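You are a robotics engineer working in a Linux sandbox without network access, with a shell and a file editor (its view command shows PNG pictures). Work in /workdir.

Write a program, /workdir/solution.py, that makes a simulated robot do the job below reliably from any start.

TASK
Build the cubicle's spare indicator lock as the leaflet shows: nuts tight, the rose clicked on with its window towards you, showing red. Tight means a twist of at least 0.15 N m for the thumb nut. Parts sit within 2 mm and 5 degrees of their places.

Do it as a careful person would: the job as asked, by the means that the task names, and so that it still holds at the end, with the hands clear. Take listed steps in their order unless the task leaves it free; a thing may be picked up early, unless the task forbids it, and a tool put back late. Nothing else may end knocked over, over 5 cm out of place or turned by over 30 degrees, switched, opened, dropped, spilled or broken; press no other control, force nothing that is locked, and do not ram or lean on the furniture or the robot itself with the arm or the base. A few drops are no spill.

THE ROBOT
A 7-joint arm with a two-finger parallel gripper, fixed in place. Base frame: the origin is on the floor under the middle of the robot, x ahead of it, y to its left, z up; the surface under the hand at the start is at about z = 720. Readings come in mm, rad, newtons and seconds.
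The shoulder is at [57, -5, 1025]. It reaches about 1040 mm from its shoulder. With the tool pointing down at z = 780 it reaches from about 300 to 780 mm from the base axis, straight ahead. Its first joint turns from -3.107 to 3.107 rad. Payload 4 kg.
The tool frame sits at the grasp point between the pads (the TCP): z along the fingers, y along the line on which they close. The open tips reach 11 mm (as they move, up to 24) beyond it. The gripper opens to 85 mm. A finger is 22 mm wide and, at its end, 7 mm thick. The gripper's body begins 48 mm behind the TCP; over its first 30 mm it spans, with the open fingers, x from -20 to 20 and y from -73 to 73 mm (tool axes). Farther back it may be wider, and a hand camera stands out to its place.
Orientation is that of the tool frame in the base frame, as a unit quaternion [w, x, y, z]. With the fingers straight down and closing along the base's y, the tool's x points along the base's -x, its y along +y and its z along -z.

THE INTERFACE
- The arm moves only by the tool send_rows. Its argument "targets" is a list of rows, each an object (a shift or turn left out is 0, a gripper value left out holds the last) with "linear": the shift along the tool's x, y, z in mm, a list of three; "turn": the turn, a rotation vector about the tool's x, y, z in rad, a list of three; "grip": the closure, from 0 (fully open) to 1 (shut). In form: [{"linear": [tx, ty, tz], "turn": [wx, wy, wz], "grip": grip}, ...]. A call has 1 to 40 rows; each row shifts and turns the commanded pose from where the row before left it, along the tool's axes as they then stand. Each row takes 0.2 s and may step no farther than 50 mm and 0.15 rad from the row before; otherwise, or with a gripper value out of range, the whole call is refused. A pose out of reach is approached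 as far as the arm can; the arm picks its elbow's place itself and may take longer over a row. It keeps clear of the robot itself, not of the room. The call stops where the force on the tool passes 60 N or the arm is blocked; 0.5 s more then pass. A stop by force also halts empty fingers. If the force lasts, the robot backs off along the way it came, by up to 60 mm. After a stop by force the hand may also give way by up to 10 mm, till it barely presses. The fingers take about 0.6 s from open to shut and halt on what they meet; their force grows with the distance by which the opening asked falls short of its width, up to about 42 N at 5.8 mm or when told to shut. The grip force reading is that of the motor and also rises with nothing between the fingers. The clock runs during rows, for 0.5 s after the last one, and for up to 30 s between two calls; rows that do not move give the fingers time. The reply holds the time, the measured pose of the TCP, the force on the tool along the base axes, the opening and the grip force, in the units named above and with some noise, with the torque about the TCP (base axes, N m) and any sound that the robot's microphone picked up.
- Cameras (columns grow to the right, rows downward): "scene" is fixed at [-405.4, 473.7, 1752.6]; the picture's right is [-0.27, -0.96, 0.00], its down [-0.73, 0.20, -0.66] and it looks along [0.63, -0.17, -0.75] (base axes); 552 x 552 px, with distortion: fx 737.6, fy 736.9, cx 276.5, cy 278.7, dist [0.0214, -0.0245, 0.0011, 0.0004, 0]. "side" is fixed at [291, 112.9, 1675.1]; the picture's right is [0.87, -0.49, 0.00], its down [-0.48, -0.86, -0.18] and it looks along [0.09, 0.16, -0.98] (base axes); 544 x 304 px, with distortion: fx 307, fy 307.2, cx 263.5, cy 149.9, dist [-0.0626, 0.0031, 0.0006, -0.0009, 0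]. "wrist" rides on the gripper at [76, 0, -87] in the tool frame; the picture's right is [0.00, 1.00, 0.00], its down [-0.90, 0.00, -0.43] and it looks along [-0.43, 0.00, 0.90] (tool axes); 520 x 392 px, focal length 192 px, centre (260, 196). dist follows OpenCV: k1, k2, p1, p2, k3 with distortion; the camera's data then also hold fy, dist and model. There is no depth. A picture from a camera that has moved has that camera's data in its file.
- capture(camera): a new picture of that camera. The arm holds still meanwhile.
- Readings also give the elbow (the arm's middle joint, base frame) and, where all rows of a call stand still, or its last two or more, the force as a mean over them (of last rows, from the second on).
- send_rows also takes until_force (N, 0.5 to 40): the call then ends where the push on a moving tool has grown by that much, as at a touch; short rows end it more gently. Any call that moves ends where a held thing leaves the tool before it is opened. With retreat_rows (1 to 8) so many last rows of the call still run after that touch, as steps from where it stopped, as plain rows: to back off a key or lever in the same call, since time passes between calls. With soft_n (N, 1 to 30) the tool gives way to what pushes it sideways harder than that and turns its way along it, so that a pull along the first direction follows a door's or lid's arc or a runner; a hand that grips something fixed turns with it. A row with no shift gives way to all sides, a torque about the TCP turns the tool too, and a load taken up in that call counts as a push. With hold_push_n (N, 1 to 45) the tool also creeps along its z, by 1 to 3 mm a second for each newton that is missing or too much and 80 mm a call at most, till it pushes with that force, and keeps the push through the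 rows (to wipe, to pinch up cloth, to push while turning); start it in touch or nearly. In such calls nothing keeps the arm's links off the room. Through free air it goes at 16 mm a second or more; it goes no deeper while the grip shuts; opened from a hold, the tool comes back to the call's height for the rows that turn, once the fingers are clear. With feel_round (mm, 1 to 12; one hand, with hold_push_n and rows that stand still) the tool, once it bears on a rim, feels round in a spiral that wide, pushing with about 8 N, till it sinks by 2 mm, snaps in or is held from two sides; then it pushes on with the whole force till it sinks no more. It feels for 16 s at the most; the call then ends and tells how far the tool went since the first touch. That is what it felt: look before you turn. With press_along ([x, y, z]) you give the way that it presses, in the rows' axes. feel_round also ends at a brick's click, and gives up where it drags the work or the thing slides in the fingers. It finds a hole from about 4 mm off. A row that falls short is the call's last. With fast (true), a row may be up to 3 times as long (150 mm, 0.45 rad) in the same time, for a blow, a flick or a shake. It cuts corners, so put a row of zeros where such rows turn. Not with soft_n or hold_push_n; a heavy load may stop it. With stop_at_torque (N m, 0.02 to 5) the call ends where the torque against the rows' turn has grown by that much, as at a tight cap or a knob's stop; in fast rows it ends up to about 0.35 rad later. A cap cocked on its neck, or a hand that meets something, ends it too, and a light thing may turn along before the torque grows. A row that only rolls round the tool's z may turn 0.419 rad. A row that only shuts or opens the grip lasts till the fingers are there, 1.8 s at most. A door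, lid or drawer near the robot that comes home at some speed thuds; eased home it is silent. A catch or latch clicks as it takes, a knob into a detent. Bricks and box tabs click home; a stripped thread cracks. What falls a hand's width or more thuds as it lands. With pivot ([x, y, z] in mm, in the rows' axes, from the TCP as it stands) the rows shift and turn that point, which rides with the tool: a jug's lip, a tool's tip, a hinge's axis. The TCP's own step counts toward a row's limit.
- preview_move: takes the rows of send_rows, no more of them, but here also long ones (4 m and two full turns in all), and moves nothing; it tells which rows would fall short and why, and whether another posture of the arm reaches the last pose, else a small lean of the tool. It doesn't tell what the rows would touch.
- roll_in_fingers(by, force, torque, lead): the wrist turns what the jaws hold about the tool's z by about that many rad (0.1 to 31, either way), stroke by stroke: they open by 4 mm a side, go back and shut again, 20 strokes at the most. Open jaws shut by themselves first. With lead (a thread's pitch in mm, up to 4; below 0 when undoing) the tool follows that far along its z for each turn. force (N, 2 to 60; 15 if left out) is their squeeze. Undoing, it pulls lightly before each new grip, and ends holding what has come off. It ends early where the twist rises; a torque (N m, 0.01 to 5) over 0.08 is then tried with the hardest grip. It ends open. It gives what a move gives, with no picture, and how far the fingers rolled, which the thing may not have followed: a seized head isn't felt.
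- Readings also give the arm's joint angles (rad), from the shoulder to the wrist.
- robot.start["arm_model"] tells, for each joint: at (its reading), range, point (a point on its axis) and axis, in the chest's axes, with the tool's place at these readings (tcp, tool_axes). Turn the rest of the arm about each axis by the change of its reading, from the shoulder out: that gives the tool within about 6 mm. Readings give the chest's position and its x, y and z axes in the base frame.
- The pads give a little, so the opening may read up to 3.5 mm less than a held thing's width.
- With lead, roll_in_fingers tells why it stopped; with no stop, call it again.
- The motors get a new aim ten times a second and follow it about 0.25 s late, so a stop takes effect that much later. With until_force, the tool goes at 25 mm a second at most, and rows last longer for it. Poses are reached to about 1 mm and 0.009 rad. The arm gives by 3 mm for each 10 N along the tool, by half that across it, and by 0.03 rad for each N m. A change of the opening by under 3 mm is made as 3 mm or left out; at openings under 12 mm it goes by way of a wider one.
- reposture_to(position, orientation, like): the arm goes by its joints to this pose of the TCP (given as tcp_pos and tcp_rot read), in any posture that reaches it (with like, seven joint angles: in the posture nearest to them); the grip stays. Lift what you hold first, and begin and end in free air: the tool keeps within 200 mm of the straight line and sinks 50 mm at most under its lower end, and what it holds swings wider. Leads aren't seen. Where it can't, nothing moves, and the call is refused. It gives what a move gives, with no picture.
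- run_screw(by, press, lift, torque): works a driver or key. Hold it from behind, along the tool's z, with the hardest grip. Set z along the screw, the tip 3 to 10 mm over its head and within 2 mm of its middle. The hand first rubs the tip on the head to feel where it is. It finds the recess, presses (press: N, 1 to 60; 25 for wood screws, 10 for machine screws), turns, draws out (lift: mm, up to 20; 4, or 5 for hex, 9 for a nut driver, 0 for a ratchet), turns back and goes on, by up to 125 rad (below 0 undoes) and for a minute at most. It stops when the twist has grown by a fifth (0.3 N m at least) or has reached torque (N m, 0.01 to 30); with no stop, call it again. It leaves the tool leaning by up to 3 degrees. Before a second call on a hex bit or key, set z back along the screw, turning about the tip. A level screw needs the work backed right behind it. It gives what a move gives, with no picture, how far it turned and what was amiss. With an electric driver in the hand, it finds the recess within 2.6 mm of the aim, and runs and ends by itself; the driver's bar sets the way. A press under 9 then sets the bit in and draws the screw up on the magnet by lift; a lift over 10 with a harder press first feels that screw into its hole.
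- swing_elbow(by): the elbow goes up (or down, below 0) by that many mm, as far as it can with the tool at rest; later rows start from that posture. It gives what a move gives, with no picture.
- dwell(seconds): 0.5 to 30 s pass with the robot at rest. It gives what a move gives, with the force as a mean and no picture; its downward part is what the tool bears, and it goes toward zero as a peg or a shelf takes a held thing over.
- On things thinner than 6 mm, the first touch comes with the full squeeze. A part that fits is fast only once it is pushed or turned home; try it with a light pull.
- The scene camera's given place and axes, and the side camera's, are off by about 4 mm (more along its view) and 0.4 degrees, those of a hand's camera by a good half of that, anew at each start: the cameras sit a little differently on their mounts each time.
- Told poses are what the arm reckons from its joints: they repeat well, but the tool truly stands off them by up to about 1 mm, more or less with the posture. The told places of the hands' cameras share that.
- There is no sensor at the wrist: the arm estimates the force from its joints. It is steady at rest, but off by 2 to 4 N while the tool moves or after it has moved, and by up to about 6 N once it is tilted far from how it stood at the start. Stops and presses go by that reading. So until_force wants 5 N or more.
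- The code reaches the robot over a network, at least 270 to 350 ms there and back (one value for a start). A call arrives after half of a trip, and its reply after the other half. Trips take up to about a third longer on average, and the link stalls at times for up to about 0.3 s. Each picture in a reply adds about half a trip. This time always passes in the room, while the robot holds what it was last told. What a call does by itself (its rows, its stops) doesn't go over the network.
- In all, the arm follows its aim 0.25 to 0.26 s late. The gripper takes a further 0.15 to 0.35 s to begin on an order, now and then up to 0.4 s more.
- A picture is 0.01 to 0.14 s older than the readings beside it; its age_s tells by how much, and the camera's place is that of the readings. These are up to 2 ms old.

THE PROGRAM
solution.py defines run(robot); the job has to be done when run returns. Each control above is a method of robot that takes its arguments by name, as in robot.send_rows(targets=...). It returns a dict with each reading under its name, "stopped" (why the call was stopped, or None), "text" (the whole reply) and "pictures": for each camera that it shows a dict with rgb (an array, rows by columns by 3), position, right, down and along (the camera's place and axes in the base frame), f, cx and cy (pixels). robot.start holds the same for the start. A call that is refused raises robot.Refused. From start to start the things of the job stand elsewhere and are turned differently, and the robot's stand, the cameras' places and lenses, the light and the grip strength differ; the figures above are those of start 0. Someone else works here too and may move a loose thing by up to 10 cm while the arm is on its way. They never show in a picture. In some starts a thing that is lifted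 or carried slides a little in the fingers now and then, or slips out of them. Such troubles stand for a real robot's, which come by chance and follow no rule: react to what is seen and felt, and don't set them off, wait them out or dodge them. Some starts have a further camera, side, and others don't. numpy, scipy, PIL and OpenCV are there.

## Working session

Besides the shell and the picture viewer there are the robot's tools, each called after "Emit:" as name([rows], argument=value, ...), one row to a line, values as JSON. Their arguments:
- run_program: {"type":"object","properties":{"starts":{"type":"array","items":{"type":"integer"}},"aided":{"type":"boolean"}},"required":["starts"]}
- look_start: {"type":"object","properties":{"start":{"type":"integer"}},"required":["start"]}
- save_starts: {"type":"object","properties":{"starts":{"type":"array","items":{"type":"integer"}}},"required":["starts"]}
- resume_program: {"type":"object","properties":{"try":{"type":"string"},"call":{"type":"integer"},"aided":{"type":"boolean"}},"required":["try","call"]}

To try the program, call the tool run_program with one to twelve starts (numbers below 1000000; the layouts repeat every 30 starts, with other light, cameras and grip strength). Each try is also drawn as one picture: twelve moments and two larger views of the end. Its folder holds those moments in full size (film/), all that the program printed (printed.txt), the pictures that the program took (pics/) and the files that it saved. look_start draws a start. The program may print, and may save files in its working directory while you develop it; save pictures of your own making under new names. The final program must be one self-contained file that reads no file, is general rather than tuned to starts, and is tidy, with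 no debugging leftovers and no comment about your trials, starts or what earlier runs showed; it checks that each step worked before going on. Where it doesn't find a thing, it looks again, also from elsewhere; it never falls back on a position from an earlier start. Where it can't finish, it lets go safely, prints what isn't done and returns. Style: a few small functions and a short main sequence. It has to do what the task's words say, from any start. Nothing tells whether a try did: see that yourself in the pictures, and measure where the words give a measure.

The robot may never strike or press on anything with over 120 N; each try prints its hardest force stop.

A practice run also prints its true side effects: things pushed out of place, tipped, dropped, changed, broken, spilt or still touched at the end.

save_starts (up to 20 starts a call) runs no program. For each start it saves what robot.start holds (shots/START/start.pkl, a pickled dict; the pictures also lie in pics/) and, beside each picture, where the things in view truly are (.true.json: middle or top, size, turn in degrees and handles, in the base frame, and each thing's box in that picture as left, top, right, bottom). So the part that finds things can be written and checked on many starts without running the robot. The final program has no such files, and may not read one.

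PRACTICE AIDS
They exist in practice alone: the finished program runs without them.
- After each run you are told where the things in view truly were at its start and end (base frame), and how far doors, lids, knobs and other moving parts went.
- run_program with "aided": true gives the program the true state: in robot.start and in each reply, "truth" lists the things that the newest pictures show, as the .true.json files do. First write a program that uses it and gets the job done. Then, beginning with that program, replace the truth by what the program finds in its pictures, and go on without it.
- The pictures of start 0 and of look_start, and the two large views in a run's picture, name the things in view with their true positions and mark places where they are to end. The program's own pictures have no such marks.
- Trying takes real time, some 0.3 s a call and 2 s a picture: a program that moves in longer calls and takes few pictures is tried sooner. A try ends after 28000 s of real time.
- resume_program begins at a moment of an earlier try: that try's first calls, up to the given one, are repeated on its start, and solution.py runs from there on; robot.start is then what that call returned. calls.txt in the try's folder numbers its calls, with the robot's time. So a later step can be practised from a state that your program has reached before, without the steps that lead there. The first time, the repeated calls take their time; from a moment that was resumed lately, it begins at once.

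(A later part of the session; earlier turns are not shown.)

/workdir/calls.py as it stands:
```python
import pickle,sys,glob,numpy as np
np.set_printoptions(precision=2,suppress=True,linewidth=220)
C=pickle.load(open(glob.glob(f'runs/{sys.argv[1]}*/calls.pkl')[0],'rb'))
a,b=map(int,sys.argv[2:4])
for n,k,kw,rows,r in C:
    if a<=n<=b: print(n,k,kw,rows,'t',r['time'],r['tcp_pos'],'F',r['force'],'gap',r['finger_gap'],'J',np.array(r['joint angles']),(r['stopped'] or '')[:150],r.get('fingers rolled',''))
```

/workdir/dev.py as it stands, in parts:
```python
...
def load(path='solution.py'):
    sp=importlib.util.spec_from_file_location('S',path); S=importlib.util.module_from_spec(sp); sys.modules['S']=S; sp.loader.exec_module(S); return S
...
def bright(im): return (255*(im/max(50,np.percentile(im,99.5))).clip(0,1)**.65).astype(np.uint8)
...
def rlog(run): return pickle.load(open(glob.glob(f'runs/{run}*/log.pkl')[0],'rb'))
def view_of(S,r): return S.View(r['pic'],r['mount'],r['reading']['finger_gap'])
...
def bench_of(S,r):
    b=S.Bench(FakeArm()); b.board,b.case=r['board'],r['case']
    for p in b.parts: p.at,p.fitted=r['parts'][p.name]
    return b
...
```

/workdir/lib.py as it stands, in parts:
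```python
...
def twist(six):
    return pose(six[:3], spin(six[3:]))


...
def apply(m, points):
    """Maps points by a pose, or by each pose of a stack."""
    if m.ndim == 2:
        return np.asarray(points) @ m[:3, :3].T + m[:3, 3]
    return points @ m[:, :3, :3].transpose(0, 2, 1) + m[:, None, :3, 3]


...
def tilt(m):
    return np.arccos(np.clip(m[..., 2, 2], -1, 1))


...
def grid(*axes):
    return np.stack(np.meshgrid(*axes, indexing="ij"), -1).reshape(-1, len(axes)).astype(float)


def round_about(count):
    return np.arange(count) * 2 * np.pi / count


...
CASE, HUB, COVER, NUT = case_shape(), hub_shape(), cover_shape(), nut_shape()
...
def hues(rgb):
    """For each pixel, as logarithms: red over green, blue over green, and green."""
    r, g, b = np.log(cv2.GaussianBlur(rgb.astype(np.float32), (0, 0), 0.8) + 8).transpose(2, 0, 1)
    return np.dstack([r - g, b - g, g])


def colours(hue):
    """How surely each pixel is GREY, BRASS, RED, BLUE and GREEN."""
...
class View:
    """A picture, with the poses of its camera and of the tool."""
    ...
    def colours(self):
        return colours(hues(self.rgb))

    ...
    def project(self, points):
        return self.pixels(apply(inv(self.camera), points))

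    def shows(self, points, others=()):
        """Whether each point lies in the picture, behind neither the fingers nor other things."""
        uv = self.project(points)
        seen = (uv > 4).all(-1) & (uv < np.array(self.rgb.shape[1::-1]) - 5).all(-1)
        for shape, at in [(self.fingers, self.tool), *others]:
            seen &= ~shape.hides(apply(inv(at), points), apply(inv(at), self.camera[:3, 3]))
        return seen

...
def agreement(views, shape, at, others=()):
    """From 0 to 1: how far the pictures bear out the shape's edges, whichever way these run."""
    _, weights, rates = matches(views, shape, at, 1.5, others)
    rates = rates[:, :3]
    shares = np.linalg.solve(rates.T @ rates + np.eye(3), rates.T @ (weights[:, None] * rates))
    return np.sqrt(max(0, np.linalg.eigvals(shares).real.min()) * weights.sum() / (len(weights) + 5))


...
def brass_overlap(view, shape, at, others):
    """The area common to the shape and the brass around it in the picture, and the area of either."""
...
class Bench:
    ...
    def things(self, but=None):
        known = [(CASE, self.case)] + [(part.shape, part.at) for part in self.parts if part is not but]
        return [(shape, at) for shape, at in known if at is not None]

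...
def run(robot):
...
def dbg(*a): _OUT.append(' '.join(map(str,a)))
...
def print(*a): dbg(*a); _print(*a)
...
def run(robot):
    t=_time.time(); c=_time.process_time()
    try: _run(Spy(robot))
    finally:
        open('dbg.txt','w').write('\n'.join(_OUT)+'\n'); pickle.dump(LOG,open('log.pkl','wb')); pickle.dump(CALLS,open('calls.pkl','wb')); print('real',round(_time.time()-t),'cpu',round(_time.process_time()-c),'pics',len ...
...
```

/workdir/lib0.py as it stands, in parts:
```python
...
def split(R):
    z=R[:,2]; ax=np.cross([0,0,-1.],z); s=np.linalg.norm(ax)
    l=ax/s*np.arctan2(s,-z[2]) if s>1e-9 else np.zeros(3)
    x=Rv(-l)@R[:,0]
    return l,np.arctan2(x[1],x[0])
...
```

Emit:
run_program(starts=[121,123,128,136,137,141,142,145,148,149], aided=true)

```text
start 121: the program ran to its end; ended at 1113 s after 342 calls; force stops 0; side effects: none; picture: runs/024_start121/film.png
truly, at the start (base frame, mm): click block middle [382.0, 496.0, 735.0], turned -109.0 degrees; crank hub middle [320.0, 623.0, 738.0], turned -11.0 degrees; sliding latch bar middle [424.0, 636.0, 736.0], turned -35.0 degrees; cover plate middle [474.0, 424.0, 739.0], turned -45.0 degrees; red and blue indicator disc middle [633.0, 318.0, 738.0], turned 173.0 degrees; thumb nut middle [670.0, 287.0, 735.0], turned -43.0 degrees; thumb nut middle [557.0, 267.0, 735.0], turned -133.0 degrees; window rose middle [740.0, 382.0, 736.0], turned 45.0 degrees
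truly, at the end (base frame, mm): click block middle [539.0, 536.0, 749.0], turned -45.0 degrees; crank hub middle [557.0, 518.0, 752.0], turned -44.0 degrees; sliding latch bar middle [589.0, 486.0, 750.0], turned -44.0 degrees; cover plate middle [563.0, 513.0, 759.0], turned -45.0 degrees; red and blue indicator disc middle [553.0, 523.0, 761.0], turned -45.0 degrees; thumb nut middle [513.0, 539.0, 765.0], turned 89.0 degrees; thumb nut middle [611.0, 487.0, 765.0], turned -139.0 degrees; window rose middle [553.0, 523.0, 766.0], turned -45.0 degrees; lock case middle [562.0, 513.0, 750.0], turned -45.0 degrees; green work board middle [527.0, 477.0, 730.0], turned -45.0 degrees; lock leaflet middle [693.0, 643.0, 853.0], turned -45.0 degrees
The lock is assembled.
real 1304 cpu 206 pics 86

start 123: the program ran to its end; ended at 476 s after 143 calls; force stops 0; side effects: none; picture: runs/024_start123/film.png
truly, at the start (base frame, mm): click block middle [278.0, 378.0, 732.0], turned -68.0 degrees; crank hub middle [230.0, 416.0, 727.0], turned 102.0 degrees; sliding latch bar middle [447.0, 468.0, 736.0], turned 118.0 degrees; cover plate middle [474.0, 283.0, 739.0], turned -45.0 degrees; red and blue indicator disc middle [684.0, 161.0, 738.0], turned -55.0 degrees; thumb nut middle [325.0, 326.0, 730.0], turned 131.0 degrees; thumb nut middle [488.0, 187.0, 735.0], turned -13.0 degrees; window rose middle [683.0, 313.0, 736.0], turned -134.0 degrees; green work board middle [527.0, 336.0, 730.0], turned -45.0 degrees
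truly, at the end (base frame, mm): click block middle [594.0, 335.0, 749.0], turned 131.0 degrees; crank hub middle [230.0, 416.0, 727.0], turned 102.0 degrees; sliding latch bar middle [447.0, 468.0, 736.0], turned 118.0 degrees; cover plate middle [474.0, 283.0, 739.0], turned -45.0 degrees; red and blue indicator disc middle [684.0, 161.0, 738.0], turned -55.0 degrees; thumb nut middle [325.0, 326.0, 730.0], turned 131.0 degrees; thumb nut middle [488.0, 187.0, 735.0], turned -13.0 degrees; window rose middle [683.0, 313.0, 736.0], turned -134.0 degrees; lock case middle [562.0, 371.0, 750.0], turned -45.0 degrees; green work board middle [527.0, 336.0, 730.0], turned -45.0 degrees; lock leaflet middle [688.0, 512.0, 853.0], turned -46.0 degrees
Trouble: the move ended early: stopped in row 12: the held thing left the tool; the commanded pose is now the measured one.
Trouble: there is no way to grip the click block.
Trouble: there is no way to grip the click block.
Trouble: there is no way to grip the click block.
Trouble: there is no way to grip the click block.
Trouble: there is no way to grip the click block.
Not fitted: click block, crank hub, latch bar, cover, left nut, right nut, disc, rose.
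real 1434 cpu 616 pics 50

start 128: the program ran to its end; ended at 1206 s after 372 calls; force stops 0; side effects: none; picture: runs/024_start128/film.png
truly, at the start (base frame, mm): click block middle [483.0, 123.0, 735.0], turned 131.0 degrees; crank hub middle [374.0, -114.0, 738.0], turned 116.0 degrees; sliding latch bar middle [558.0, 69.0, 736.0], turned 38.0 degrees; cover plate middle [435.0, -85.0, 739.0], turned -90.0 degrees; red and blue indicator disc middle [419.0, 51.0, 738.0], turned 148.0 degrees; thumb nut middle [362.0, -248.0, 730.0], turned 65.0 degrees; thumb nut middle [581.0, -265.0, 735.0], turned 31.0 degrees; window rose middle [498.0, -320.0, 736.0], turned -152.0 degrees; lock case middle [560.0, -85.0, 750.0], turned -90.0 degrees; green work board middle [510.0, -85.0, 730.0], turned -90.0 degrees; lock leaflet middle [745.0, -85.0, 853.0], turned -90.0 degrees
truly, at the end (base frame, mm): click block middle [559.0, -52.0, 749.0], turned -90.0 degrees; crank hub middle [559.0, -77.0, 752.0], turned -90.0 degrees; sliding latch bar middle [559.0, -122.0, 750.0], turned -89.0 degrees; cover plate middle [560.0, -85.0, 759.0], turned -90.0 degrees; red and blue indicator disc middle [559.0, -71.0, 761.0], turned -90.0 degrees; thumb nut middle [576.0, -138.0, 765.0], turned 165.0 degrees; thumb nut middle [543.0, -32.0, 765.0], turned 100.0 degrees; window rose middle [559.0, -71.0, 766.0], turned -90.0 degrees; lock case middle [559.0, -85.0, 750.0], turned -89.0 degrees; green work board middle [510.0, -85.0, 730.0], turned -90.0 degrees; lock leaflet middle [745.0, -85.0, 853.0], turned -90.0 degrees
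Trouble: the left nut has slid in the fingers.
The lock is assembled.
real 1311 cpu 191 pics 95

start 136: the program ran to its end; ended at 1137 s after 368 calls; force stops 0; side effects: none; picture: runs/024_start136/film.png
truly, at the start (base frame, mm): click block middle [337.0, 361.0, 735.0], turned -160.0 degrees; crank hub middle [291.0, 251.0, 738.0], turned -76.0 degrees; sliding latch bar middle [438.0, 325.0, 736.0], turned -89.0 degrees; cover plate middle [474.0, 142.0, 739.0], turned -45.0 degrees; red and blue indicator disc middle [790.0, 98.0, 738.0], turned 68.0 degrees; thumb nut middle [690.0, 166.0, 735.0], turned -139.0 degrees; thumb nut middle [549.0, 69.0, 735.0], turned -97.0 degrees; window rose middle [702.0, 48.0, 736.0], turned 29.0 degrees; lock case middle [562.0, 230.0, 750.0], turned -45.0 degrees; green work board middle [527.0, 195.0, 730.0], turned -45.0 degrees; lock leaflet middle [693.0, 361.0, 853.0], turned -45.0 degrees
truly, at the end (base frame, mm): click block middle [538.0, 253.0, 749.0], turned -45.0 degrees; crank hub middle [556.0, 235.0, 752.0], turned -46.0 degrees; sliding latch bar middle [589.0, 203.0, 750.0], turned -45.0 degrees; cover plate middle [563.0, 230.0, 759.0], turned -45.0 degrees; red and blue indicator disc middle [552.0, 239.0, 761.0], turned -46.0 degrees; thumb nut middle [611.0, 204.0, 765.0], turned -146.0 degrees; thumb nut middle [513.0, 256.0, 765.0], turned 120.0 degrees; window rose middle [553.0, 239.0, 766.0], turned -45.0 degrees; lock case middle [562.0, 230.0, 750.0], turned -45.0 degrees; green work board middle [527.0, 195.0, 730.0], turned -45.0 degrees; lock leaflet middle [693.0, 361.0, 853.0], turned -45.0 degrees
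Trouble: the rose has slid in the fingers.
The lock is assembled.
real 1229 cpu 167 pics 91

start 137: the program ran to its end; ended at 1273 s after 408 calls; force stops 0; side effects: none; picture: runs/024_start137/film.png
truly, at the start (base frame, mm): click block middle [380.0, 284.0, 733.0], turned 126.0 degrees; crank hub middle [273.0, 439.0, 738.0], turned 49.0 degrees; sliding latch bar middle [409.0, 459.0, 736.0], turned -92.0 degrees; cover plate middle [474.0, 283.0, 739.0], turned -45.0 degrees; red and blue indicator disc middle [626.0, 257.0, 738.0], turned 20.0 degrees; thumb nut middle [513.0, 187.0, 735.0], turned -141.0 degrees; thumb nut middle [636.0, 105.0, 735.0], turned -166.0 degrees; window rose middle [665.0, 178.0, 736.0], turned -41.0 degrees; green work board middle [527.0, 336.0, 730.0], turned -45.0 degrees; lock case middle [562.0, 371.0, 750.0], turned -45.0 degrees
truly, at the end (base frame, mm): click block middle [539.0, 395.0, 749.0], turned -46.0 degrees; crank hub middle [557.0, 377.0, 752.0], turned -45.0 degrees; sliding latch bar middle [588.0, 345.0, 750.0], turned -45.0 degrees; cover plate middle [562.0, 372.0, 759.0], turned -45.0 degrees; red and blue indicator disc middle [552.0, 381.0, 761.0], turned -46.0 degrees; thumb nut middle [611.0, 345.0, 765.0], turned -41.0 degrees; thumb nut middle [513.0, 398.0, 765.0], turned 143.0 degrees; window rose middle [553.0, 382.0, 766.0], turned -45.0 degrees; lock case middle [562.0, 371.0, 750.0], turned -45.0 degrees; green work board middle [527.0, 336.0, 730.0], turned -45.0 degrees; lock leaflet middle [693.0, 502.0, 853.0], turned -45.0 degrees
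The lock is assembled.
real 1495 cpu 248 pics 99

start 141: the program ran to its end; ended at 1263 s after 383 calls; force stops 0; side effects: none; picture: runs/024_start141/film.png
truly, at the start (base frame, mm): click block middle [297.0, 523.0, 735.0], turned -91.0 degrees; crank hub middle [307.0, 591.0, 738.0], turned -154.0 degrees; sliding latch bar middle [432.0, 527.0, 736.0], turned 76.0 degrees; cover plate middle [474.0, 354.0, 739.0], turned -45.0 degrees; red and blue indicator disc middle [354.0, 450.0, 738.0], turned -55.0 degrees; thumb nut middle [557.0, 301.0, 735.0], turned -167.0 degrees; thumb nut middle [524.0, 274.0, 735.0], turned -21.0 degrees; window rose middle [742.0, 282.0, 736.0], turned -158.0 degrees; green work board middle [527.0, 407.0, 730.0], turned -45.0 degrees; lock case middle [562.0, 442.0, 750.0], turned -45.0 degrees
truly, at the end (base frame, mm): click block middle [539.0, 465.0, 749.0], turned -45.0 degrees; crank hub middle [556.0, 448.0, 752.0], turned -46.0 degrees; sliding latch bar middle [588.0, 416.0, 750.0], turned -45.0 degrees; cover plate middle [562.0, 442.0, 759.0], turned -45.0 degrees; red and blue indicator disc middle [552.0, 452.0, 761.0], turned -46.0 degrees; thumb nut middle [611.0, 416.0, 765.0], turned -144.0 degrees; thumb nut middle [513.0, 468.0, 765.0], turned -52.0 degrees; window rose middle [552.0, 452.0, 767.0], turned -47.0 degrees; lock case middle [562.0, 442.0, 750.0], turned -45.0 degrees; green work board middle [527.0, 407.0, 730.0], turned -45.0 degrees; lock leaflet middle [693.0, 573.0, 853.0], turned -45.0 degrees
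Trouble: the click block is no longer where it was.
Trouble: the click block is not where it was.
The lock is assembled.
real 1448 cpu 241 pics 104

start 142: the program ran to its end; ended at 1261 s after 407 calls; force stops 0; side effects: none; picture: runs/024_start142/film.png
truly, at the start (base frame, mm): click block middle [366.0, 546.0, 735.0], turned -36.0 degrees; crank hub middle [360.0, 476.0, 738.0], turned -106.0 degrees; sliding latch bar middle [456.0, 511.0, 736.0], turned -34.0 degrees; cover plate middle [544.0, 354.0, 739.0], turned -45.0 degrees; red and blue indicator disc middle [696.0, 172.0, 738.0], turned 180.0 degrees; thumb nut middle [677.0, 283.0, 735.0], turned -66.0 degrees; thumb nut middle [631.0, 301.0, 735.0], turned 82.0 degrees; window rose middle [753.0, 364.0, 736.0], turned 167.0 degrees
truly, at the end (base frame, mm): click block middle [610.0, 466.0, 749.0], turned -45.0 degrees; crank hub middle [627.0, 448.0, 752.0], turned -46.0 degrees; sliding latch bar middle [659.0, 416.0, 750.0], turned -45.0 degrees; cover plate middle [633.0, 443.0, 759.0], turned -46.0 degrees; red and blue indicator disc middle [623.0, 453.0, 761.0], turned -46.0 degrees; thumb nut middle [682.0, 416.0, 765.0], turned -14.0 degrees; thumb nut middle [584.0, 469.0, 765.0], turned -137.0 degrees; window rose middle [623.0, 453.0, 766.0], turned -46.0 degrees; lock case middle [633.0, 442.0, 750.0], turned -45.0 degrees; green work board middle [598.0, 407.0, 730.0], turned -45.0 degrees; lock leaflet middle [756.0, 587.0, 853.0], turned -45.0 degrees
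Trouble: the move ended early: stopped in row 5: the held thing left the tool; the commanded pose is now the measured one.
The lock is assembled.
real 1345 cpu 199 pics 106

start 145: the program ran to its end; ended at 1102 s after 343 calls; force stops 0; side effects: none; picture: runs/024_start145/film.png
truly, at the start (base frame, mm): click block middle [281.0, 531.0, 735.0], turned -34.0 degrees; crank hub middle [339.0, 430.0, 738.0], turned 31.0 degrees; sliding latch bar middle [401.0, 484.0, 736.0], turned -179.0 degrees; cover plate middle [438.0, 318.0, 739.0], turned -45.0 degrees; red and blue indicator disc middle [677.0, 248.0, 738.0], turned -105.0 degrees; thumb nut middle [729.0, 288.0, 735.0], turned 6.0 degrees; thumb nut middle [548.0, 284.0, 735.0], turned -28.0 degrees; window rose middle [653.0, 182.0, 736.0], turned 131.0 degrees; green work board middle [491.0, 371.0, 730.0], turned -45.0 degrees; lock case middle [527.0, 407.0, 750.0], turned -45.0 degrees; lock leaflet middle [657.0, 537.0, 853.0], turned -45.0 degrees
truly, at the end (base frame, mm): click block middle [503.0, 430.0, 749.0], turned -45.0 degrees; crank hub middle [522.0, 413.0, 752.0], turned -45.0 degrees; sliding latch bar middle [554.0, 380.0, 750.0], turned -45.0 degrees; cover plate middle [527.0, 407.0, 759.0], turned -45.0 degrees; red and blue indicator disc middle [517.0, 417.0, 761.0], turned -45.0 degrees; thumb nut middle [478.0, 433.0, 765.0], turned 149.0 degrees; thumb nut middle [576.0, 381.0, 765.0], turned -15.0 degrees; window rose middle [518.0, 417.0, 766.0], turned -46.0 degrees; lock case middle [527.0, 407.0, 750.0], turned -45.0 degrees; green work board middle [492.0, 371.0, 730.0], turned -45.0 degrees; lock leaflet middle [657.0, 537.0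, 853.0], turned -45.0 degrees
The lock is assembled.
real 1252 cpu 182 pics 86

start 148: the program ran to its end; ended at 1237 s after 398 calls; force stops 0; side effects: none; picture: runs/024_start148/film.png
truly, at the start (base frame, mm): click block middle [453.0, 485.0, 735.0], turned -136.0 degrees; crank hub middle [415.0, 344.0, 738.0], turned -164.0 degrees; sliding latch bar middle [495.0, 424.0, 736.0], turned -35.0 degrees; cover plate middle [544.0, 212.0, 739.0], turned -45.0 degrees; red and blue indicator disc middle [664.0, 25.0, 738.0], turned 137.0 degrees; thumb nut middle [612.0, 89.0, 735.0], turned 128.0 degrees; thumb nut middle [756.0, 214.0, 735.0], turned -179.0 degrees; window rose middle [745.0, 123.0, 736.0], turned 38.0 degrees; green work board middle [597.0, 265.0, 730.0], turned -45.0 degrees; lock case middle [633.0, 301.0, 750.0], turned -45.0 degrees; lock leaflet middle [763.0, 431.0, 853.0], turned -45.0 degrees
truly, at the end (base frame, mm): click block middle [610.0, 325.0, 749.0], turned -45.0 degrees; crank hub middle [627.0, 307.0, 752.0], turned -43.0 degrees; sliding latch bar middle [659.0, 274.0, 750.0], turned -45.0 degrees; cover plate middle [633.0, 301.0, 759.0], turned -45.0 degrees; red and blue indicator disc middle [623.0, 311.0, 761.0], turned -43.0 degrees; thumb nut middle [682.0, 275.0, 765.0], turned 118.0 degrees; thumb nut middle [584.0, 327.0, 765.0], turned 9.0 degrees; window rose middle [623.0, 311.0, 766.0], turned -45.0 degrees; lock case middle [633.0, 301.0, 750.0], turned -45.0 degrees; green work board middle [598.0, 265.0, 730.0], turned -45.0 degrees; lock leaflet middle [763.0, 431.0, 853.0], turned -45.0 degrees
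Trouble: the move ended early: stopped in row 10: the held thing left the tool; the commanded pose is now the measured one.
Trouble: the cover is not where it was.
The lock is assembled.
real 1498 cpu 264 pics 104

start 149: the program ran to its end; ended at 585 s after 192 calls; force stops 0; side effects: none; picture: runs/024_start149/film.png
truly, at the start (base frame, mm): click block middle [264.0, 386.0, 735.0], turned 104.0 degrees; crank hub middle [238.0, 475.0, 738.0], turned -152.0 degrees; sliding latch bar middle [354.0, 495.0, 736.0], turned -35.0 degrees; cover plate middle [403.0, 283.0, 739.0], turned -45.0 degrees; red and blue indicator disc middle [482.0, 130.0, 738.0], turned 2.0 degrees; thumb nut middle [595.0, 236.0, 735.0], turned -138.0 degrees; thumb nut middle [318.0, 330.0, 735.0], turned 13.0 degrees; window rose middle [659.0, 253.0, 736.0], turned -61.0 degrees
truly, at the end (base frame, mm): click block middle [468.0, 395.0, 749.0], turned -45.0 degrees; crank hub middle [238.0, 475.0, 738.0], turned -152.0 degrees; sliding latch bar middle [354.0, 495.0, 736.0], turned -35.0 degrees; cover plate middle [403.0, 283.0, 739.0], turned -45.0 degrees; red and blue indicator disc middle [482.0, 130.0, 738.0], turned 2.0 degrees; thumb nut middle [595.0, 236.0, 735.0], turned -138.0 degrees; thumb nut middle [336.0, 414.0, 735.0], turned 10.0 degrees; window rose middle [659.0, 253.0, 736.0], turned -61.0 degrees; lock case middle [491.0, 371.0, 750.0], turned -45.0 degrees; green work board middle [456.0, 336.0, 730.0], turned -45.0 degrees; lock leaflet middle [622.0, 502.0, 853.0], turned -45.0 degrees
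Trouble: the crank hub is not to be seen.
Trouble: the crank hub is not to be seen.
Trouble: the crank hub is not to be seen.
Trouble: the crank hub is not to be seen.
Trouble: the crank hub is not to be seen.
Not fitted: crank hub, latch bar, cover, left nut, right nut, disc, rose.
real 1133 cpu 324 pics 79
```

```bash
cd /workdir; cat > sh3.sh <<'E'
#!/bin/bash
grep -v "^  case\|settle\|resync\|    at \|eased\|^==\|twins\|pregrasp\|^board\|rough case\|^mount\|^bias\|  held\|  gripped\|  lowered\|rolled\|pressed" runs/$1/dbg.txt | sed 's/np.float64//g; s/tool lean.roll//; s/\.0\([],]\)/\1/g; s/, / /g' | cut -c1-${2:-125}
E
chmod +x sh3.sh; ./sh3.sh 024_start149 | head -40; echo; ./sh3.sh 024_start123 | head -40; tail -12 runs/024_start141/dbg.txt | cut -c1-150
```

```text
  find disc 1 0.51 [164.1 -126.8 -0.2 -0.1 -0.1 47.3]
  find left nut 1 0.55 [-92.9 -101.4 0.7 0.1 -0.2 129]
  find right nut 1 0.65 [168.5 28 -0.7 0.1 -0.1 97]
  find crank hub 1 0.21 [-250.7 -50.1 -1.4 0.2 -0.3 -108.2]
  find rose 1 0.55 [201.7 84.9 0.1 0.4 0.2 -16.4]
  find latch bar 1 0.37 [-185.1 39.7 1.1 0.6 -0.1 9.8]
  find click block 1 0.46 [-169.2 -101.6 0.6 0.3 0.1 148.8]
  find crank hub 2 0.2 [-250.8 -50 -0.8 0.4 -0.3 -107.7]
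  examine click block 0.54 [-169.1 -102.1 0.5 0.4 -0.1 149]
  plan click block cost 0.49 seats True room 1.0 w 30.0 grasp [ 0.   0.  28.4] lean 0  [[0 42] [0 -89]]
   !call 54 send_rows 155.1 [465.9 397 774.5] 30.0 stopped in row 8: it sank and bears again or is held from two sides []
  sits click block [0.1 0.3 0.2 -0.1 -0.4 -0.4] 0.52 0.52
  find left nut 1 0.68 [-139.8 -29.9 -0.4 0.1 -0.1 17]
  find crank hub 1 0.2 [-250.5 -49.8 0 0.3 -0.1 -108.3]
  find crank hub 2 0.2 [-250.5 -49.8 0 0.3 -0.1 -108.3]
  places 0
  on case 0 False
Trouble: the crank hub is not to be seen.
  find crank hub 1 0.19 [-250.5 -49.9 -1.1 0.3 -0.3 -108.1]
  find crank hub 2 0.19 [-250.5 -49.9 -1.1 0.3 -0.3 -108.1]
  places 0
  on case 0 False
Trouble: the crank hub is not to be seen.
  find crank hub 1 0.19 [-250.8 -49.9 -1.2 0.2 0.1 -107.9]
  find crank hub 2 0.19 [-250.8 -49.9 -1.2 0.2 0.1 -107.9]
  places 0
  on case 0 False
Trouble: the crank hub is not to be seen.
  find crank hub 1 0.2 [-250.5 -49.9 -0.2 0.2 -0.1 -108.2]
  find crank hub 2 0.2 [-250.5 -49.9 -0.2 0.2 -0.1 -108.2]
  places 0
  on case 0 False
Trouble: the crank hub is not to be seen.
  find crank hub 1 0.18 [-250.5 -50 -1 0.4 -0.3 -108]
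  find crank hub 2 0.18 [-250.5 -50 -1 0.4 -0.3 -108]
  places 0
  on case 0 False
Trouble: the crank hub is not to be seen.
Not fitted: crank hub latch bar cover left nut right nut disc rose.

  find disc 1 0.76 [235.8 -12.7 0 0 -0 -9.6]
  find left nut 1 0.47 [79.2 -130.2 4 0.2 0.4 -107]
  find right nut 1 0.4 [-135.7 -148.6 -6.2 -0 -0.1 -107]
  find crank hub 1 0.31 [-259.4 -149.8 -1.8 -0.2 0.1 143.4]
  find rose 1 0.71 [127.7 94.4 0.1 0.5 0.2 -88.4]
  find latch bar 1 0.5 [-148.7 37.4 0.1 0.1 -1.3 162.8]
  find click block 1 0.25 [-207.2 -145.3 -4.6 0.4 -0.1 -25.1]
  find right nut 2 0.55 [-134.6 -142.7 0.8 68 -70.4 67.7]
  find crank hub 2 0.45 [-256.2 -146.6 3 -48.3 -116.9 111.7]
  find click block 2 0.59 [-207.3 -142.2 -3 20.9 4.3 -24.4]
  examine click block 0.61 [-207.3 -142.2 -3.1 21.6 5.3 -24.7]
  plan click block cost 2.83 seats False room 2.8 w 30.0 grasp [ 0.   0.  30.4] lean 0  [[22 -131] [0 -123]]
  examine click block 0.64 [-162.9 -33.6 -0.2 0.3 0.6 -24.8]
  plan click block cost 0.49 seats True room 1.0 w 30.0 grasp [ 0.   0.  28.4] lean 0  [[0 -122] [0 -85]]
   !call 72 send_rows 196.5 [536.6 396.6 792.1] 0.0 stopped in row 12: the held thing left the tool []
Trouble: the move ended early: stopped in row 12: the held thing left the tool; the commanded pose is now the measured one.
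  find click block 1 0.12 [-108.4 -146.5 -12.9 -0.1 -0.1 -90.2]
  find click block 2 0.19 [-114.4 -128.6 7.7 59.2 11.4 -21]
  places 66
  on case 0.5 [50.8 -4 14 -0.2 -0.1 176.1]
  sits click block [0.2 0.2 -3.2 0.5 0.1 -0.1] 0.1 0.1
  examine click block 0.47 [50.2 46.3 13.8 -0.5 -0.1 176.4]
Trouble: there is no way to grip the click block.
  sits click block [0.1 0 -3.7 -0.4 0.3 -0.4] 0.12 0.12
  examine click block 0.59 [50.3 46.4 26.7 5.3 178.7 1.2]
Trouble: there is no way to grip the click block.
  sits click block [-0 -0.1 -3.4 -0.8 0.1 -0.2] 0.12 0.12
  examine click block 0.56 [50.3 46.5 26.5 5.5 179 0.2]
Trouble: there is no way to grip the click block.
  sits click block [-0.1 -0.1 -3.5 -0.6 0.3 -0.5] 0.13 0.13
  examine click block 0.61 [50.3 46.2 26.6 5.3 178.4 0.8]
Trouble: there is no way to grip the click block.
  sits click block [0 -0 -2.9 -0.5 0.3 -0.3] 0.11 0.11
  examine click block 0.59 [50.2 46.4 26.7 5.6 178.9 0.6]
Trouble: there is no way to grip the click block.
Not fitted: click block crank hub latch bar cover left nut right nut disc rose.
    at [-0.1, 0.1, 1.6, 0.2, -0.0, -0.0]
   !call 370 send_rows 1229.4 [554.5, 453.6, 781.2] 47.5  ['heard: snap']
    pressed 30 {} [-7.4, -6.5, 30.2] None []
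   !call 371 send_rows 1231.5 [554.7, 453.3, 781.9] 47.5  ['heard: pop']
    eased [2.8, -0.2, 3.5] [-0.1, 0.4, -0.7, 0.4, -0.6, -0.0]
    resync [-0.2, 0.6, 3.9, 0.6, -1.0, -0.1]
== ['rose'] t 1237.6 call 375
  case 3 [-0.2, -0.1, -0.2, -0.0, -0.0, 0.1] 0.59 0.55
  sits rose [0.2, 0.0, 1.4, 0.5, 0.6, -2.4] 0.52 0.52
  twins 0.52 [np.float64(0.31), np.float64(0.31), np.float64(0.3), np.float64(0.3), np.float64(0.35), np.float64(0.35), np.float64(0.52)]
  case 3 [-0.0, 0.0, -0.2, -0.0, -0.0, -0.0] 0.58 0.58
The lock is assembled.
```

View /workdir/runs/024_start149/film.png

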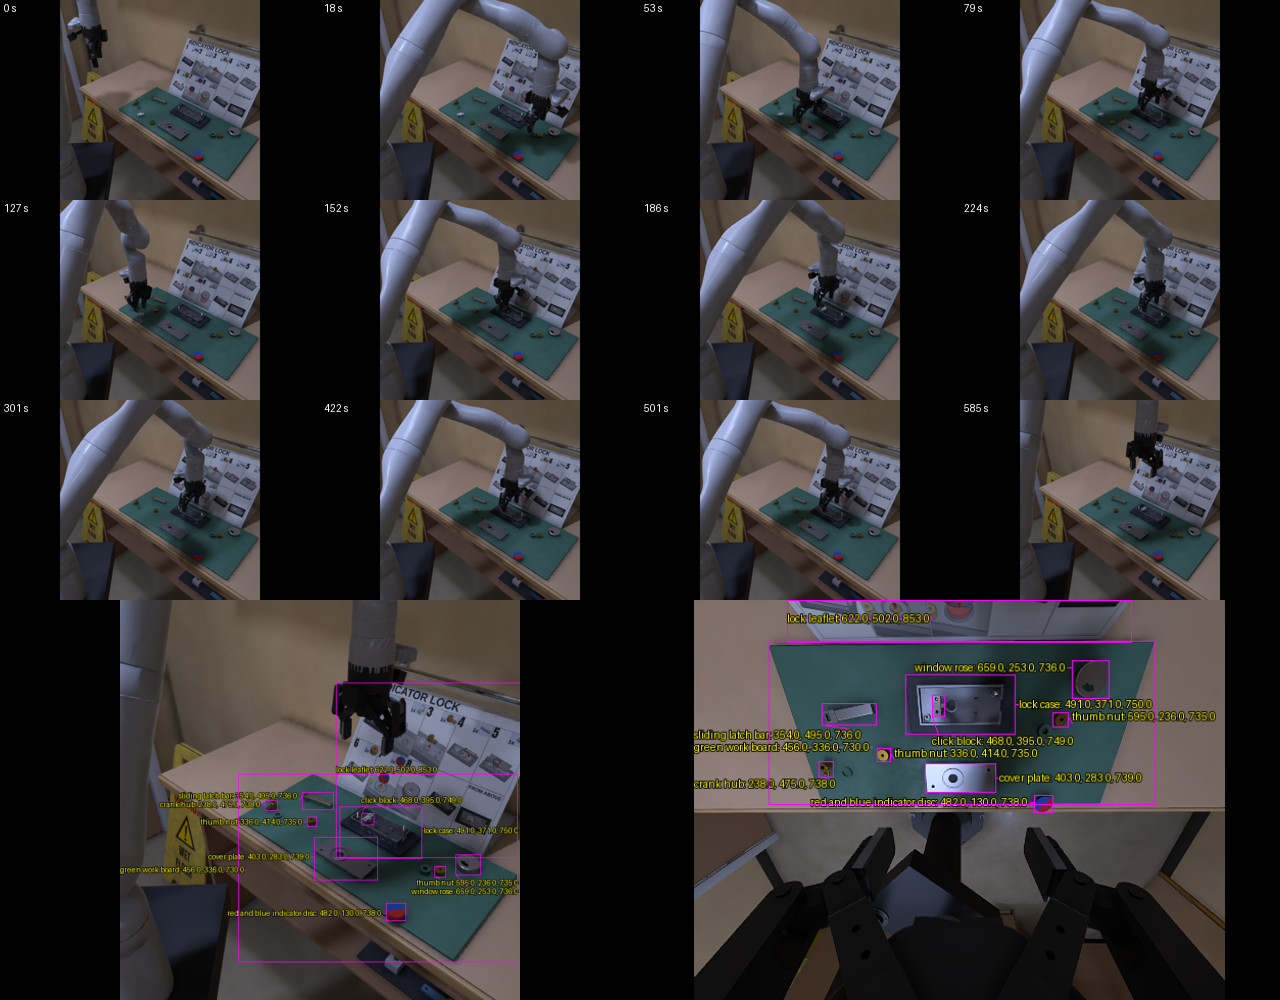

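```bash
cd /workdir && export OMP_NUM_THREADS=1 OPENBLAS_NUM_THREADS=1 && grep -l "heard: pop" runs/*/dbg.txt; grep -oh "heard: [a-z, ]*" runs/*/dbg.txt | sort | uniq -c; python calls.py 024_start141 367 376; cat > t50.py <<'E'
from dev import *
S=load('lib.py'); L=rlog('024_start149')
R=[r for r in L if 'overview' in r['tag']][8:16]
b=bench_of(S,R[0]); V=[view_of(S,r) for r in R]; p=b.parts[1]
at=b.board@S.twist(np.r_[-250.5,-49.9,0,0,0,np.radians(-108.2)]); ims=[]; ms=[]
for v in V:
    c=S.apply(at,S.HUB.middle)
    if not v.shows(c[None]).all(): continue
    x,y=v.project(c).round().astype(int); print(np.linalg.norm(v.camera[:3,3]-c).round(),round(S.agreement([v],S.HUB,at),2),np.round(S.brass_overlap(v,S.HUB,at,())), v.rgb[y-1:y+2,x-1:x+2].mean((0,1)).round(),S.hues(v.rgb)[y,x].round(2), 'bg',v.rgb[y-22:y-18,x-2:x+2].mean((0,1)).round(),S.hues(v.rgb)[y-20,x].round(2))
    if min(x,y)<24: continue
    ims.append(cv2.resize(bright(v.rgb[y-24:y+24,x-24:x+24,::-1]),(280,280),interpolation=cv2.INTER_CUBIC)); ms.append(cv2.resize(np.dstack([(255*v.colours[1,y-24:y+24,x-24:x+24]).astype(np.uint8)]*3),(280,280),interpolation=0))
cv2.imwrite('v/a.png',np.vstack([np.hstack(ims),np.hstack(ms)]))
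E
python t50.py
```

```text
runs/024_start141/dbg.txt
      1 heard: pop
     28 heard: snap
      1 heard: thud
      1 heard: thud, thud
367 send_rows {} 4 t 1220.6 [553.5, 451.9, 796.6] F [0.4, 0.3, 0.1] gap 47.5 J [ 0.64  1.31 -0.49  0.42  0.43  1.59 -0.22]  
368 send_rows {} 4 t 1222.3 [554.1, 452.9, 796.7] F [0.2, 0.6, -0.3] gap 47.5 J [ 0.65  1.31 -0.48  0.41  0.43  1.6  -0.22]  
369 send_rows {'until_force': 7} 18 t 1226.9 [554.0, 453.0, 784.8] F [-0.9, 0.9, 5.1] gap 47.5 J [ 0.64  1.32 -0.48  0.44  0.43  1.57 -0.23]  
370 send_rows {'hold_push_n': 30, 'press_along': [0.14274944558759722, 0.011706150428232347, 0.9896896290386121]} 8 t 1229.4 [554.5, 453.6, 781.2] F [-7.4, -6.5, 30.2] gap 47.5 J [ 0.64  1.31 -0.47  0.46  0.43  1.54 -0.24]  
371 send_rows {} 6 t 1231.5 [554.7, 453.3, 781.9] F [2.8, -0.2, 3.5] gap 47.5 J [ 0.65  1.32 -0.47  0.44  0.42  1.56 -0.23]  
372 send_rows {} 1 t 1232.6 [554.9, 453.2, 782.1] F [2.7, -0.1, 3.9] gap 47.5 J [ 0.64  1.33 -0.47  0.42  0.41  1.57 -0.22]  
373 send_rows {} 1 t 1234.6 [554.8, 453.3, 782.2] F [2.1, -0.1, -1.2] gap 56.4 J [ 0.64  1.33 -0.47  0.42  0.41  1.57 -0.22]  
374 send_rows {} 4 t 1236.3 [555.0, 452.7, 787.3] F [2.0, -1.1, -0.2] gap 56.7 J [ 0.65  1.34 -0.47  0.37  0.41  1.62 -0.2 ]  
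375 send_rows {} 2 t 1237.6 [557.4, 454.2, 802.8] F [1.6, 0.4, -0.6] gap 56.4 J [ 0.66  1.35 -0.47  0.3   0.41  1.67 -0.19]  
376 send_rows {} 1 t 1239.1 [557.5, 454.0, 802.6] F [1.7, 0.4, -0.6] gap 85.3 J [ 0.66  1.35 -0.47  0.3   0.41  1.67 -0.19]  
189.0 0.21 [ 38. 275.] [184. 178. 143.] [ 0.03 -0.2   5.24] bg [53. 80. 86.] [-0.36  0.07  4.48]
254.0 0.07 [172. 242.] [82. 69. 36.] [ 0.16 -0.55  4.38] bg [37. 59. 63.] [-0.4   0.07  4.2 ]
189.0 0.27 [ 55. 286.] [198. 189. 145.] [ 0.04 -0.25  5.3 ] bg [56. 86. 91.] [-0.39  0.05  4.53]
```

View /workdir/v/a.png

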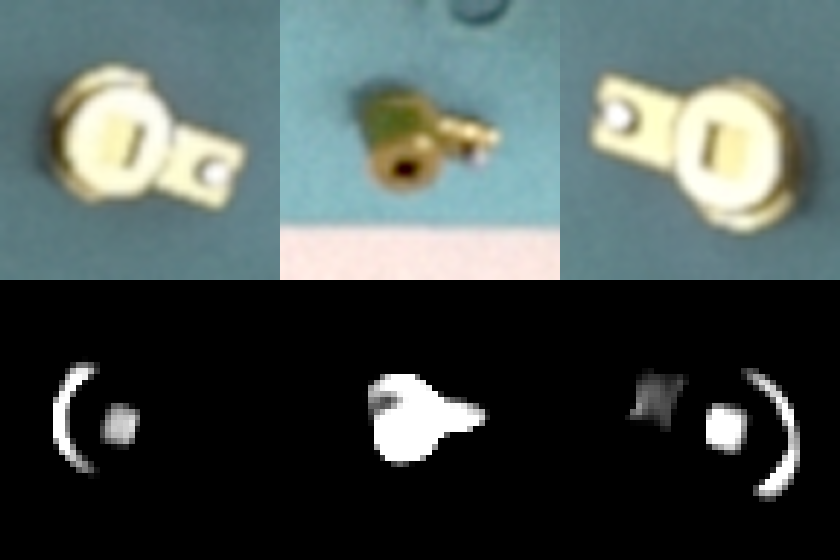

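```bash
cd /workdir && export OMP_NUM_THREADS=1 OPENBLAS_NUM_THREADS=1 && cat > t51.py <<'E'
from dev import *
S=load('lib.py'); D=[]
for f in sorted(glob.glob('runs/017_*/log.pkl')+glob.glob('runs/02[134]_*/log.pkl')):
    L=pickle.load(open(f,'rb')); run=f.split('/')[1]
    k=[i for i,r in enumerate(L) if 'examine' in r['tag']][0]; b=bench_of(S,L[k])
    R=[r for r in L[:k] if 'overview' in r['tag']][:8]; out={}
    for r in R:
        v=S.View(r['pic'],L[k]['mount'],85); h=S.hues(v.rgb); med=np.median(h[:200,:,2]); 
        def add(key,P,others=()):
            P=P[v.shows(P,others)]; x,y=v.project(P).round().astype(int).T; out.setdefault(key,[]).append(np.c_[h[y,x],0*x+med,v.colours[1,y,x]])
        add('board',S.apply(b.board,S.grid(np.arange(-270,271,10),np.arange(-120,121,10),[0])),b.things())
        add('table',S.apply(b.board,S.grid([-330,-320,-310,310,320,330],np.arange(-120,121,5),[-9])),b.things())
        for p in b.parts:
            if p.at is None or S.tilt(p.at)>.1: continue
            a=S.round_about(16); ring=lambda r,z:np.c_[r*np.cos(a),r*np.sin(a),0*a+z]
            if p.shape is S.NUT: add('brass',S.apply(p.at,ring(6,12)))
            if p.shape is S.HUB: add('brass',S.apply(p.at,ring(5.2,18.5)))
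            if p.shape is S.ROSE: add('steel',S.apply(p.at,ring(19,14)))
            if p.shape is S.COVER: add('steel',S.apply(p.at,S.grid([-45,20,30,40],[-15,-5,5,15],[2])))
    out={k:np.vstack(a) for k,a in out.items()}; D.append((run,out))
    bd=np.median(out['board'],0); q=lambda a:np.percentile(a,[5,50,95]).round(2).tolist() if len(a) else None
    br=out['brass']; gl=br[br[:,4]<.5]; st=out['steel']; st=st[st[:,2]-st[:,3]>.5]; tb=out['table']
    Y=lambda a:-a[:,1]-.8*a[:,0]
    print(run[4:],'bd',bd[:2].round(2),'miss',round(len(gl)/len(br),2),'Y',q(Y(gl)),'lum',q(gl[:,2]-gl[:,3]),'steelY',q(Y(st)),'tabY',q(Y(tb)),round(np.median(tb[:,2]-tb[:,3]),2))
pickle.dump(D,open('hue.pkl','wb'))
E
python t51.py | sed 's/, / /g; s/0\./\./g'
```

```text
start32 bd [-.41  .03] miss .01 Y [.23 .23 .23] lum [-.03 -.03 -.03] steelY [-.15 -.13 .07] tabY [-.06 -.03 .06] -.02
start38 bd [-.38  .02] miss .14 Y [.25 .27 .29] lum [1.08 1.09 1.1] steelY [-.15 -.13 -.01] tabY [-.07 -.04 .03] -.03
start41 bd [-.39  .05] miss .0 Y None lum None steelY [-.17 -.16 -.04] tabY [-.09 -.06 .01] -.08
start49 bd [-.37  .03] miss .02 Y [.17 .17 .17] lum [-.45 -.45 -.45] steelY [-.17 -.07 .0] tabY [-.09 -.06 .02] .02
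start50 bd [-.4   .06] miss .0 Y None lum None steelY [-.18 -.1 .01] tabY [-.1 -.07 .02] .06
start54 bd [-.4   .03] miss .0 Y None lum None steelY [-.14 -.12 .01] tabY [-.06 -.03 .05] -.0
start56 bd [-.4   .04] miss .0 Y None lum None steelY [-.15 -.13 .03] tabY [-.06 -.04 .03] -.05
start60 bd [-.37  .03] miss .0 Y None lum None steelY [-.17 -.05 .0] tabY [-.08 -.05 .03] .09
start63 bd [-.37  .04] miss .0 Y None lum None steelY [-.17 -.16 -.04] tabY [-.09 -.06 .02] -.0
start82 bd [-.4   .06] miss .0 Y None lum None steelY [-.17 -.06 .05] tabY [-.09 -.05 .03] .02
start100 bd [-.41  .01] miss .0 Y None lum None steelY [-.12 -.05 .04] tabY [-.03 .0 .08] .01
start103 bd [-.41  .05] miss .0 Y None lum None steelY [-.16 -.01 .04] tabY [-.07 -.04 .07] .16
start104 bd [-.38  .01] miss .0 Y None lum None steelY [-.14 -.12 .06] tabY [-.06 -.02 .06] .02
start105 bd [-.41  .05] miss .0 Y None lum None steelY [-.16 -.14 -.12] tabY [-.08 -.04 .03] .09
start106 bd [-.45  .06] miss .0 Y None lum None steelY [-.14 -.12 -.03] tabY [-.06 -.02 .09] -.04
start108 bd [-.38  .05] miss .0 Y None lum None steelY [-.17 -.1 -.01] tabY [-.09 -.07 .02] .02
start115 bd [-.37  .02] miss .0 Y None lum None steelY [-.16 -.14 -.04] tabY [-.08 -.04 .04] -.03
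start118 bd [-.42  .07] miss .0 Y None lum None steelY [-.17 -.14 -.02] tabY [-.09 -.04 .05] -.13
start119 bd [-.38  .03] miss .2 Y [.05 .19 .27] lum [-.17 .97 1.03] steelY [-.16 -.15 -.04] tabY [-.07 -.04 .03] .03
start91 bd [-.38  .02] miss .13 Y [.08 .22 .31] lum [.68 .91 .91] steelY [-.15 -.13 -.05] tabY [-.07 -.03 .05] .05
start97 bd [-.39  .05] miss .01 Y [.18 .18 .18] lum [-.95 -.95 -.95] steelY [-.18 -.14 -.02] tabY [-.09 -.06 .06] -.08
start13 bd [-.37 -.02] miss .0 Y None lum None steelY [-.11 -.1 .0] tabY [-.03 .0 .11] -.06
start14 bd [-.38  .02] miss .0 Y None lum None steelY [-.15 -.13 -.05] tabY [-.06 -.03 .07] .06
start18 bd [-.4   .04] miss .0 Y None lum None steelY [-.15 -.12 .05] tabY [-.08 -.04 .02] -.02
start27 bd [-.37  .01] miss .01 Y [.24 .24 .24] lum [-.4 -.4 -.4] steelY [-.15 -.14 -.01] tabY [-.07 -.04 .05] .0
start5 bd [-.45  .07] miss .0 Y None lum None steelY [-.15 -.13 .05] tabY [-.06 -.03 .02] .01
start9 bd [-.37  .03] miss .16 Y [.15 .21 .34] lum [.99 1.0 1.17] steelY [-.16 -.13 -.06] tabY [-.09 -.05 .06] .01
start121 bd [-.42  .06] miss .13 Y [.12 .25 .34] lum [.94 .99 .99] steelY [-.16 -.13 .05] tabY [-.07 -.04 .02] .11
start123 bd [-.38  .04] miss .0 Y None lum None steelY [-.17 -.16 -.04] tabY [-.08 -.06 .03] .08
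start128 bd [-.4   .04] miss .1 Y [.3 .32 .34] lum [1.03 1.09 1.1] steelY [-.16 -.11 -.02] tabY [-.08 -.04 .04] .02
start136 bd [-.4   .03] miss .0 Y None lum None steelY [-.15 -.12 -.01] tabY [-.06 -.03 .07] -.04
start137 bd [-.44  .09] miss .06 Y [.33 .36 .37] lum [.99 1.01 1.03] steelY [-.18 -.15 .06] tabY [-.09 -.06 .01] .12
start141 bd [-.39  .04] miss .0 Y None lum None steelY [-.17 -.16 .07] tabY [-.08 -.05 .04] .06
start142 bd [-.38  .03] miss .0 Y None lum None steelY [-.16 -.14 .01] tabY [-.07 -.03 .06] -.0
start145 bd [-.4   .06] miss .0 Y None lum None steelY [-.18 -.15 -.05] tabY [-.1 -.07 .02] -.08
start148 bd [-.41  .06] miss .0 Y None lum None steelY [-.16 -.14 -.03] tabY [-.08 -.02 .05] -.35
start149 bd [-.38  .04] miss .0 Y None lum None steelY [-.17 -.14 -.05] tabY [-.08 -.05 .01] .05
```

```bash
cd /workdir && export OMP_NUM_THREADS=1 OPENBLAS_NUM_THREADS=1 && cat >> t50.py <<'E'
a=S.round_about(8); P=S.apply(at,np.r_[np.c_[5.2*np.cos(a),5.2*np.sin(a),0*a+18.5],[[11,2,7.7],[12,-2,7.7]]])
for v in V:
    if v.shows(P).all():
        x,y=v.project(P).round().astype(int).T; h=S.hues(v.rgb)[y,x]; print(v.rgb[y,x][[0,4,8]].tolist(),(-h[:,1]-.8*h[:,0]).round(2),h[:,2].round(1).max(),v.rgb.max())
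D=pickle.load(open('hue.pkl','rb'))
for k in 'brass','steel','table','board':
    a=np.vstack([o[k] for _,o in D]); 
    if k=='brass': a=a[a[:,4]<.5]
    for lo,hi in (4.6,4.9),(4.9,5.1),(5.1,5.25),(5.25,5.4),(5.4,6):
        s=a[(a[:,2]>lo)&(a[:,2]<=hi)]
        if len(s): print(k,lo,len(s),'Y',np.percentile(-s[:,1]-.8*s[:,0],[1,50,99]).round(2),'r',np.percentile(s[:,0],[1,50,99]).round(2))
E
python t50.py | tail -22
```

```text
189.0 0.21 [ 38. 275.] [184. 178. 143.] [ 0.03 -0.2   5.24] bg [53. 80. 86.] [-0.36  0.07  4.48]
254.0 0.07 [172. 242.] [82. 69. 36.] [ 0.16 -0.55  4.38] bg [37. 59. 63.] [-0.4   0.07  4.2 ]
189.0 0.27 [ 55. 286.] [198. 189. 145.] [ 0.04 -0.25  5.3 ] bg [56. 86. 91.] [-0.39  0.05  4.53]
[[241, 239, 210], [238, 234, 206], [216, 214, 182]] [0.12 0.08 0.08 0.12 0.13 0.22 0.24 0.25 0.15 0.26] 5.5 244
[[255, 255, 227], [255, 255, 227], [255, 255, 184]] [0.13 0.1  0.07 0.1  0.11 0.21 0.23 0.21 0.3  0.33] 5.6 255
brass 5.4 110 Y [0.04 0.26 0.36] r [-0.03  0.    0.03]
steel 4.6 373 Y [-0.19 -0.16 -0.09] r [-0.14 -0.07 -0.01]
steel 4.9 295 Y [-0.18 -0.15 -0.11] r [-0.15 -0.09 -0.04]
steel 5.1 260 Y [-0.18 -0.15 -0.1 ] r [-0.16 -0.09 -0.04]
steel 5.25 213 Y [-0.17 -0.1  -0.03] r [-0.15 -0.08 -0.04]
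steel 5.4 401 Y [-0.1  -0.01  0.07] r [-0.15 -0.08  0.01]
table 4.6 4307 Y [-0.1  -0.06  0.  ] r [0.05 0.11 0.15]
table 4.9 272 Y [-0.1  -0.07 -0.04] r [0.05 0.09 0.12]
board 4.6 10472 Y [0.12 0.25 0.33] r [-0.47 -0.39 -0.3 ]
board 4.9 8 Y [-0.09  0.01  0.31] r [-0.14 -0.08  0.06]
board 5.1 2 Y [0.26 0.29 0.32] r [0.01 0.02 0.03]
board 5.25 3 Y [0.14 0.18 0.23] r [0.02 0.02 0.02]
board 5.4 4 Y [0.18 0.25 0.32] r [-0.    0.02  0.04]
```

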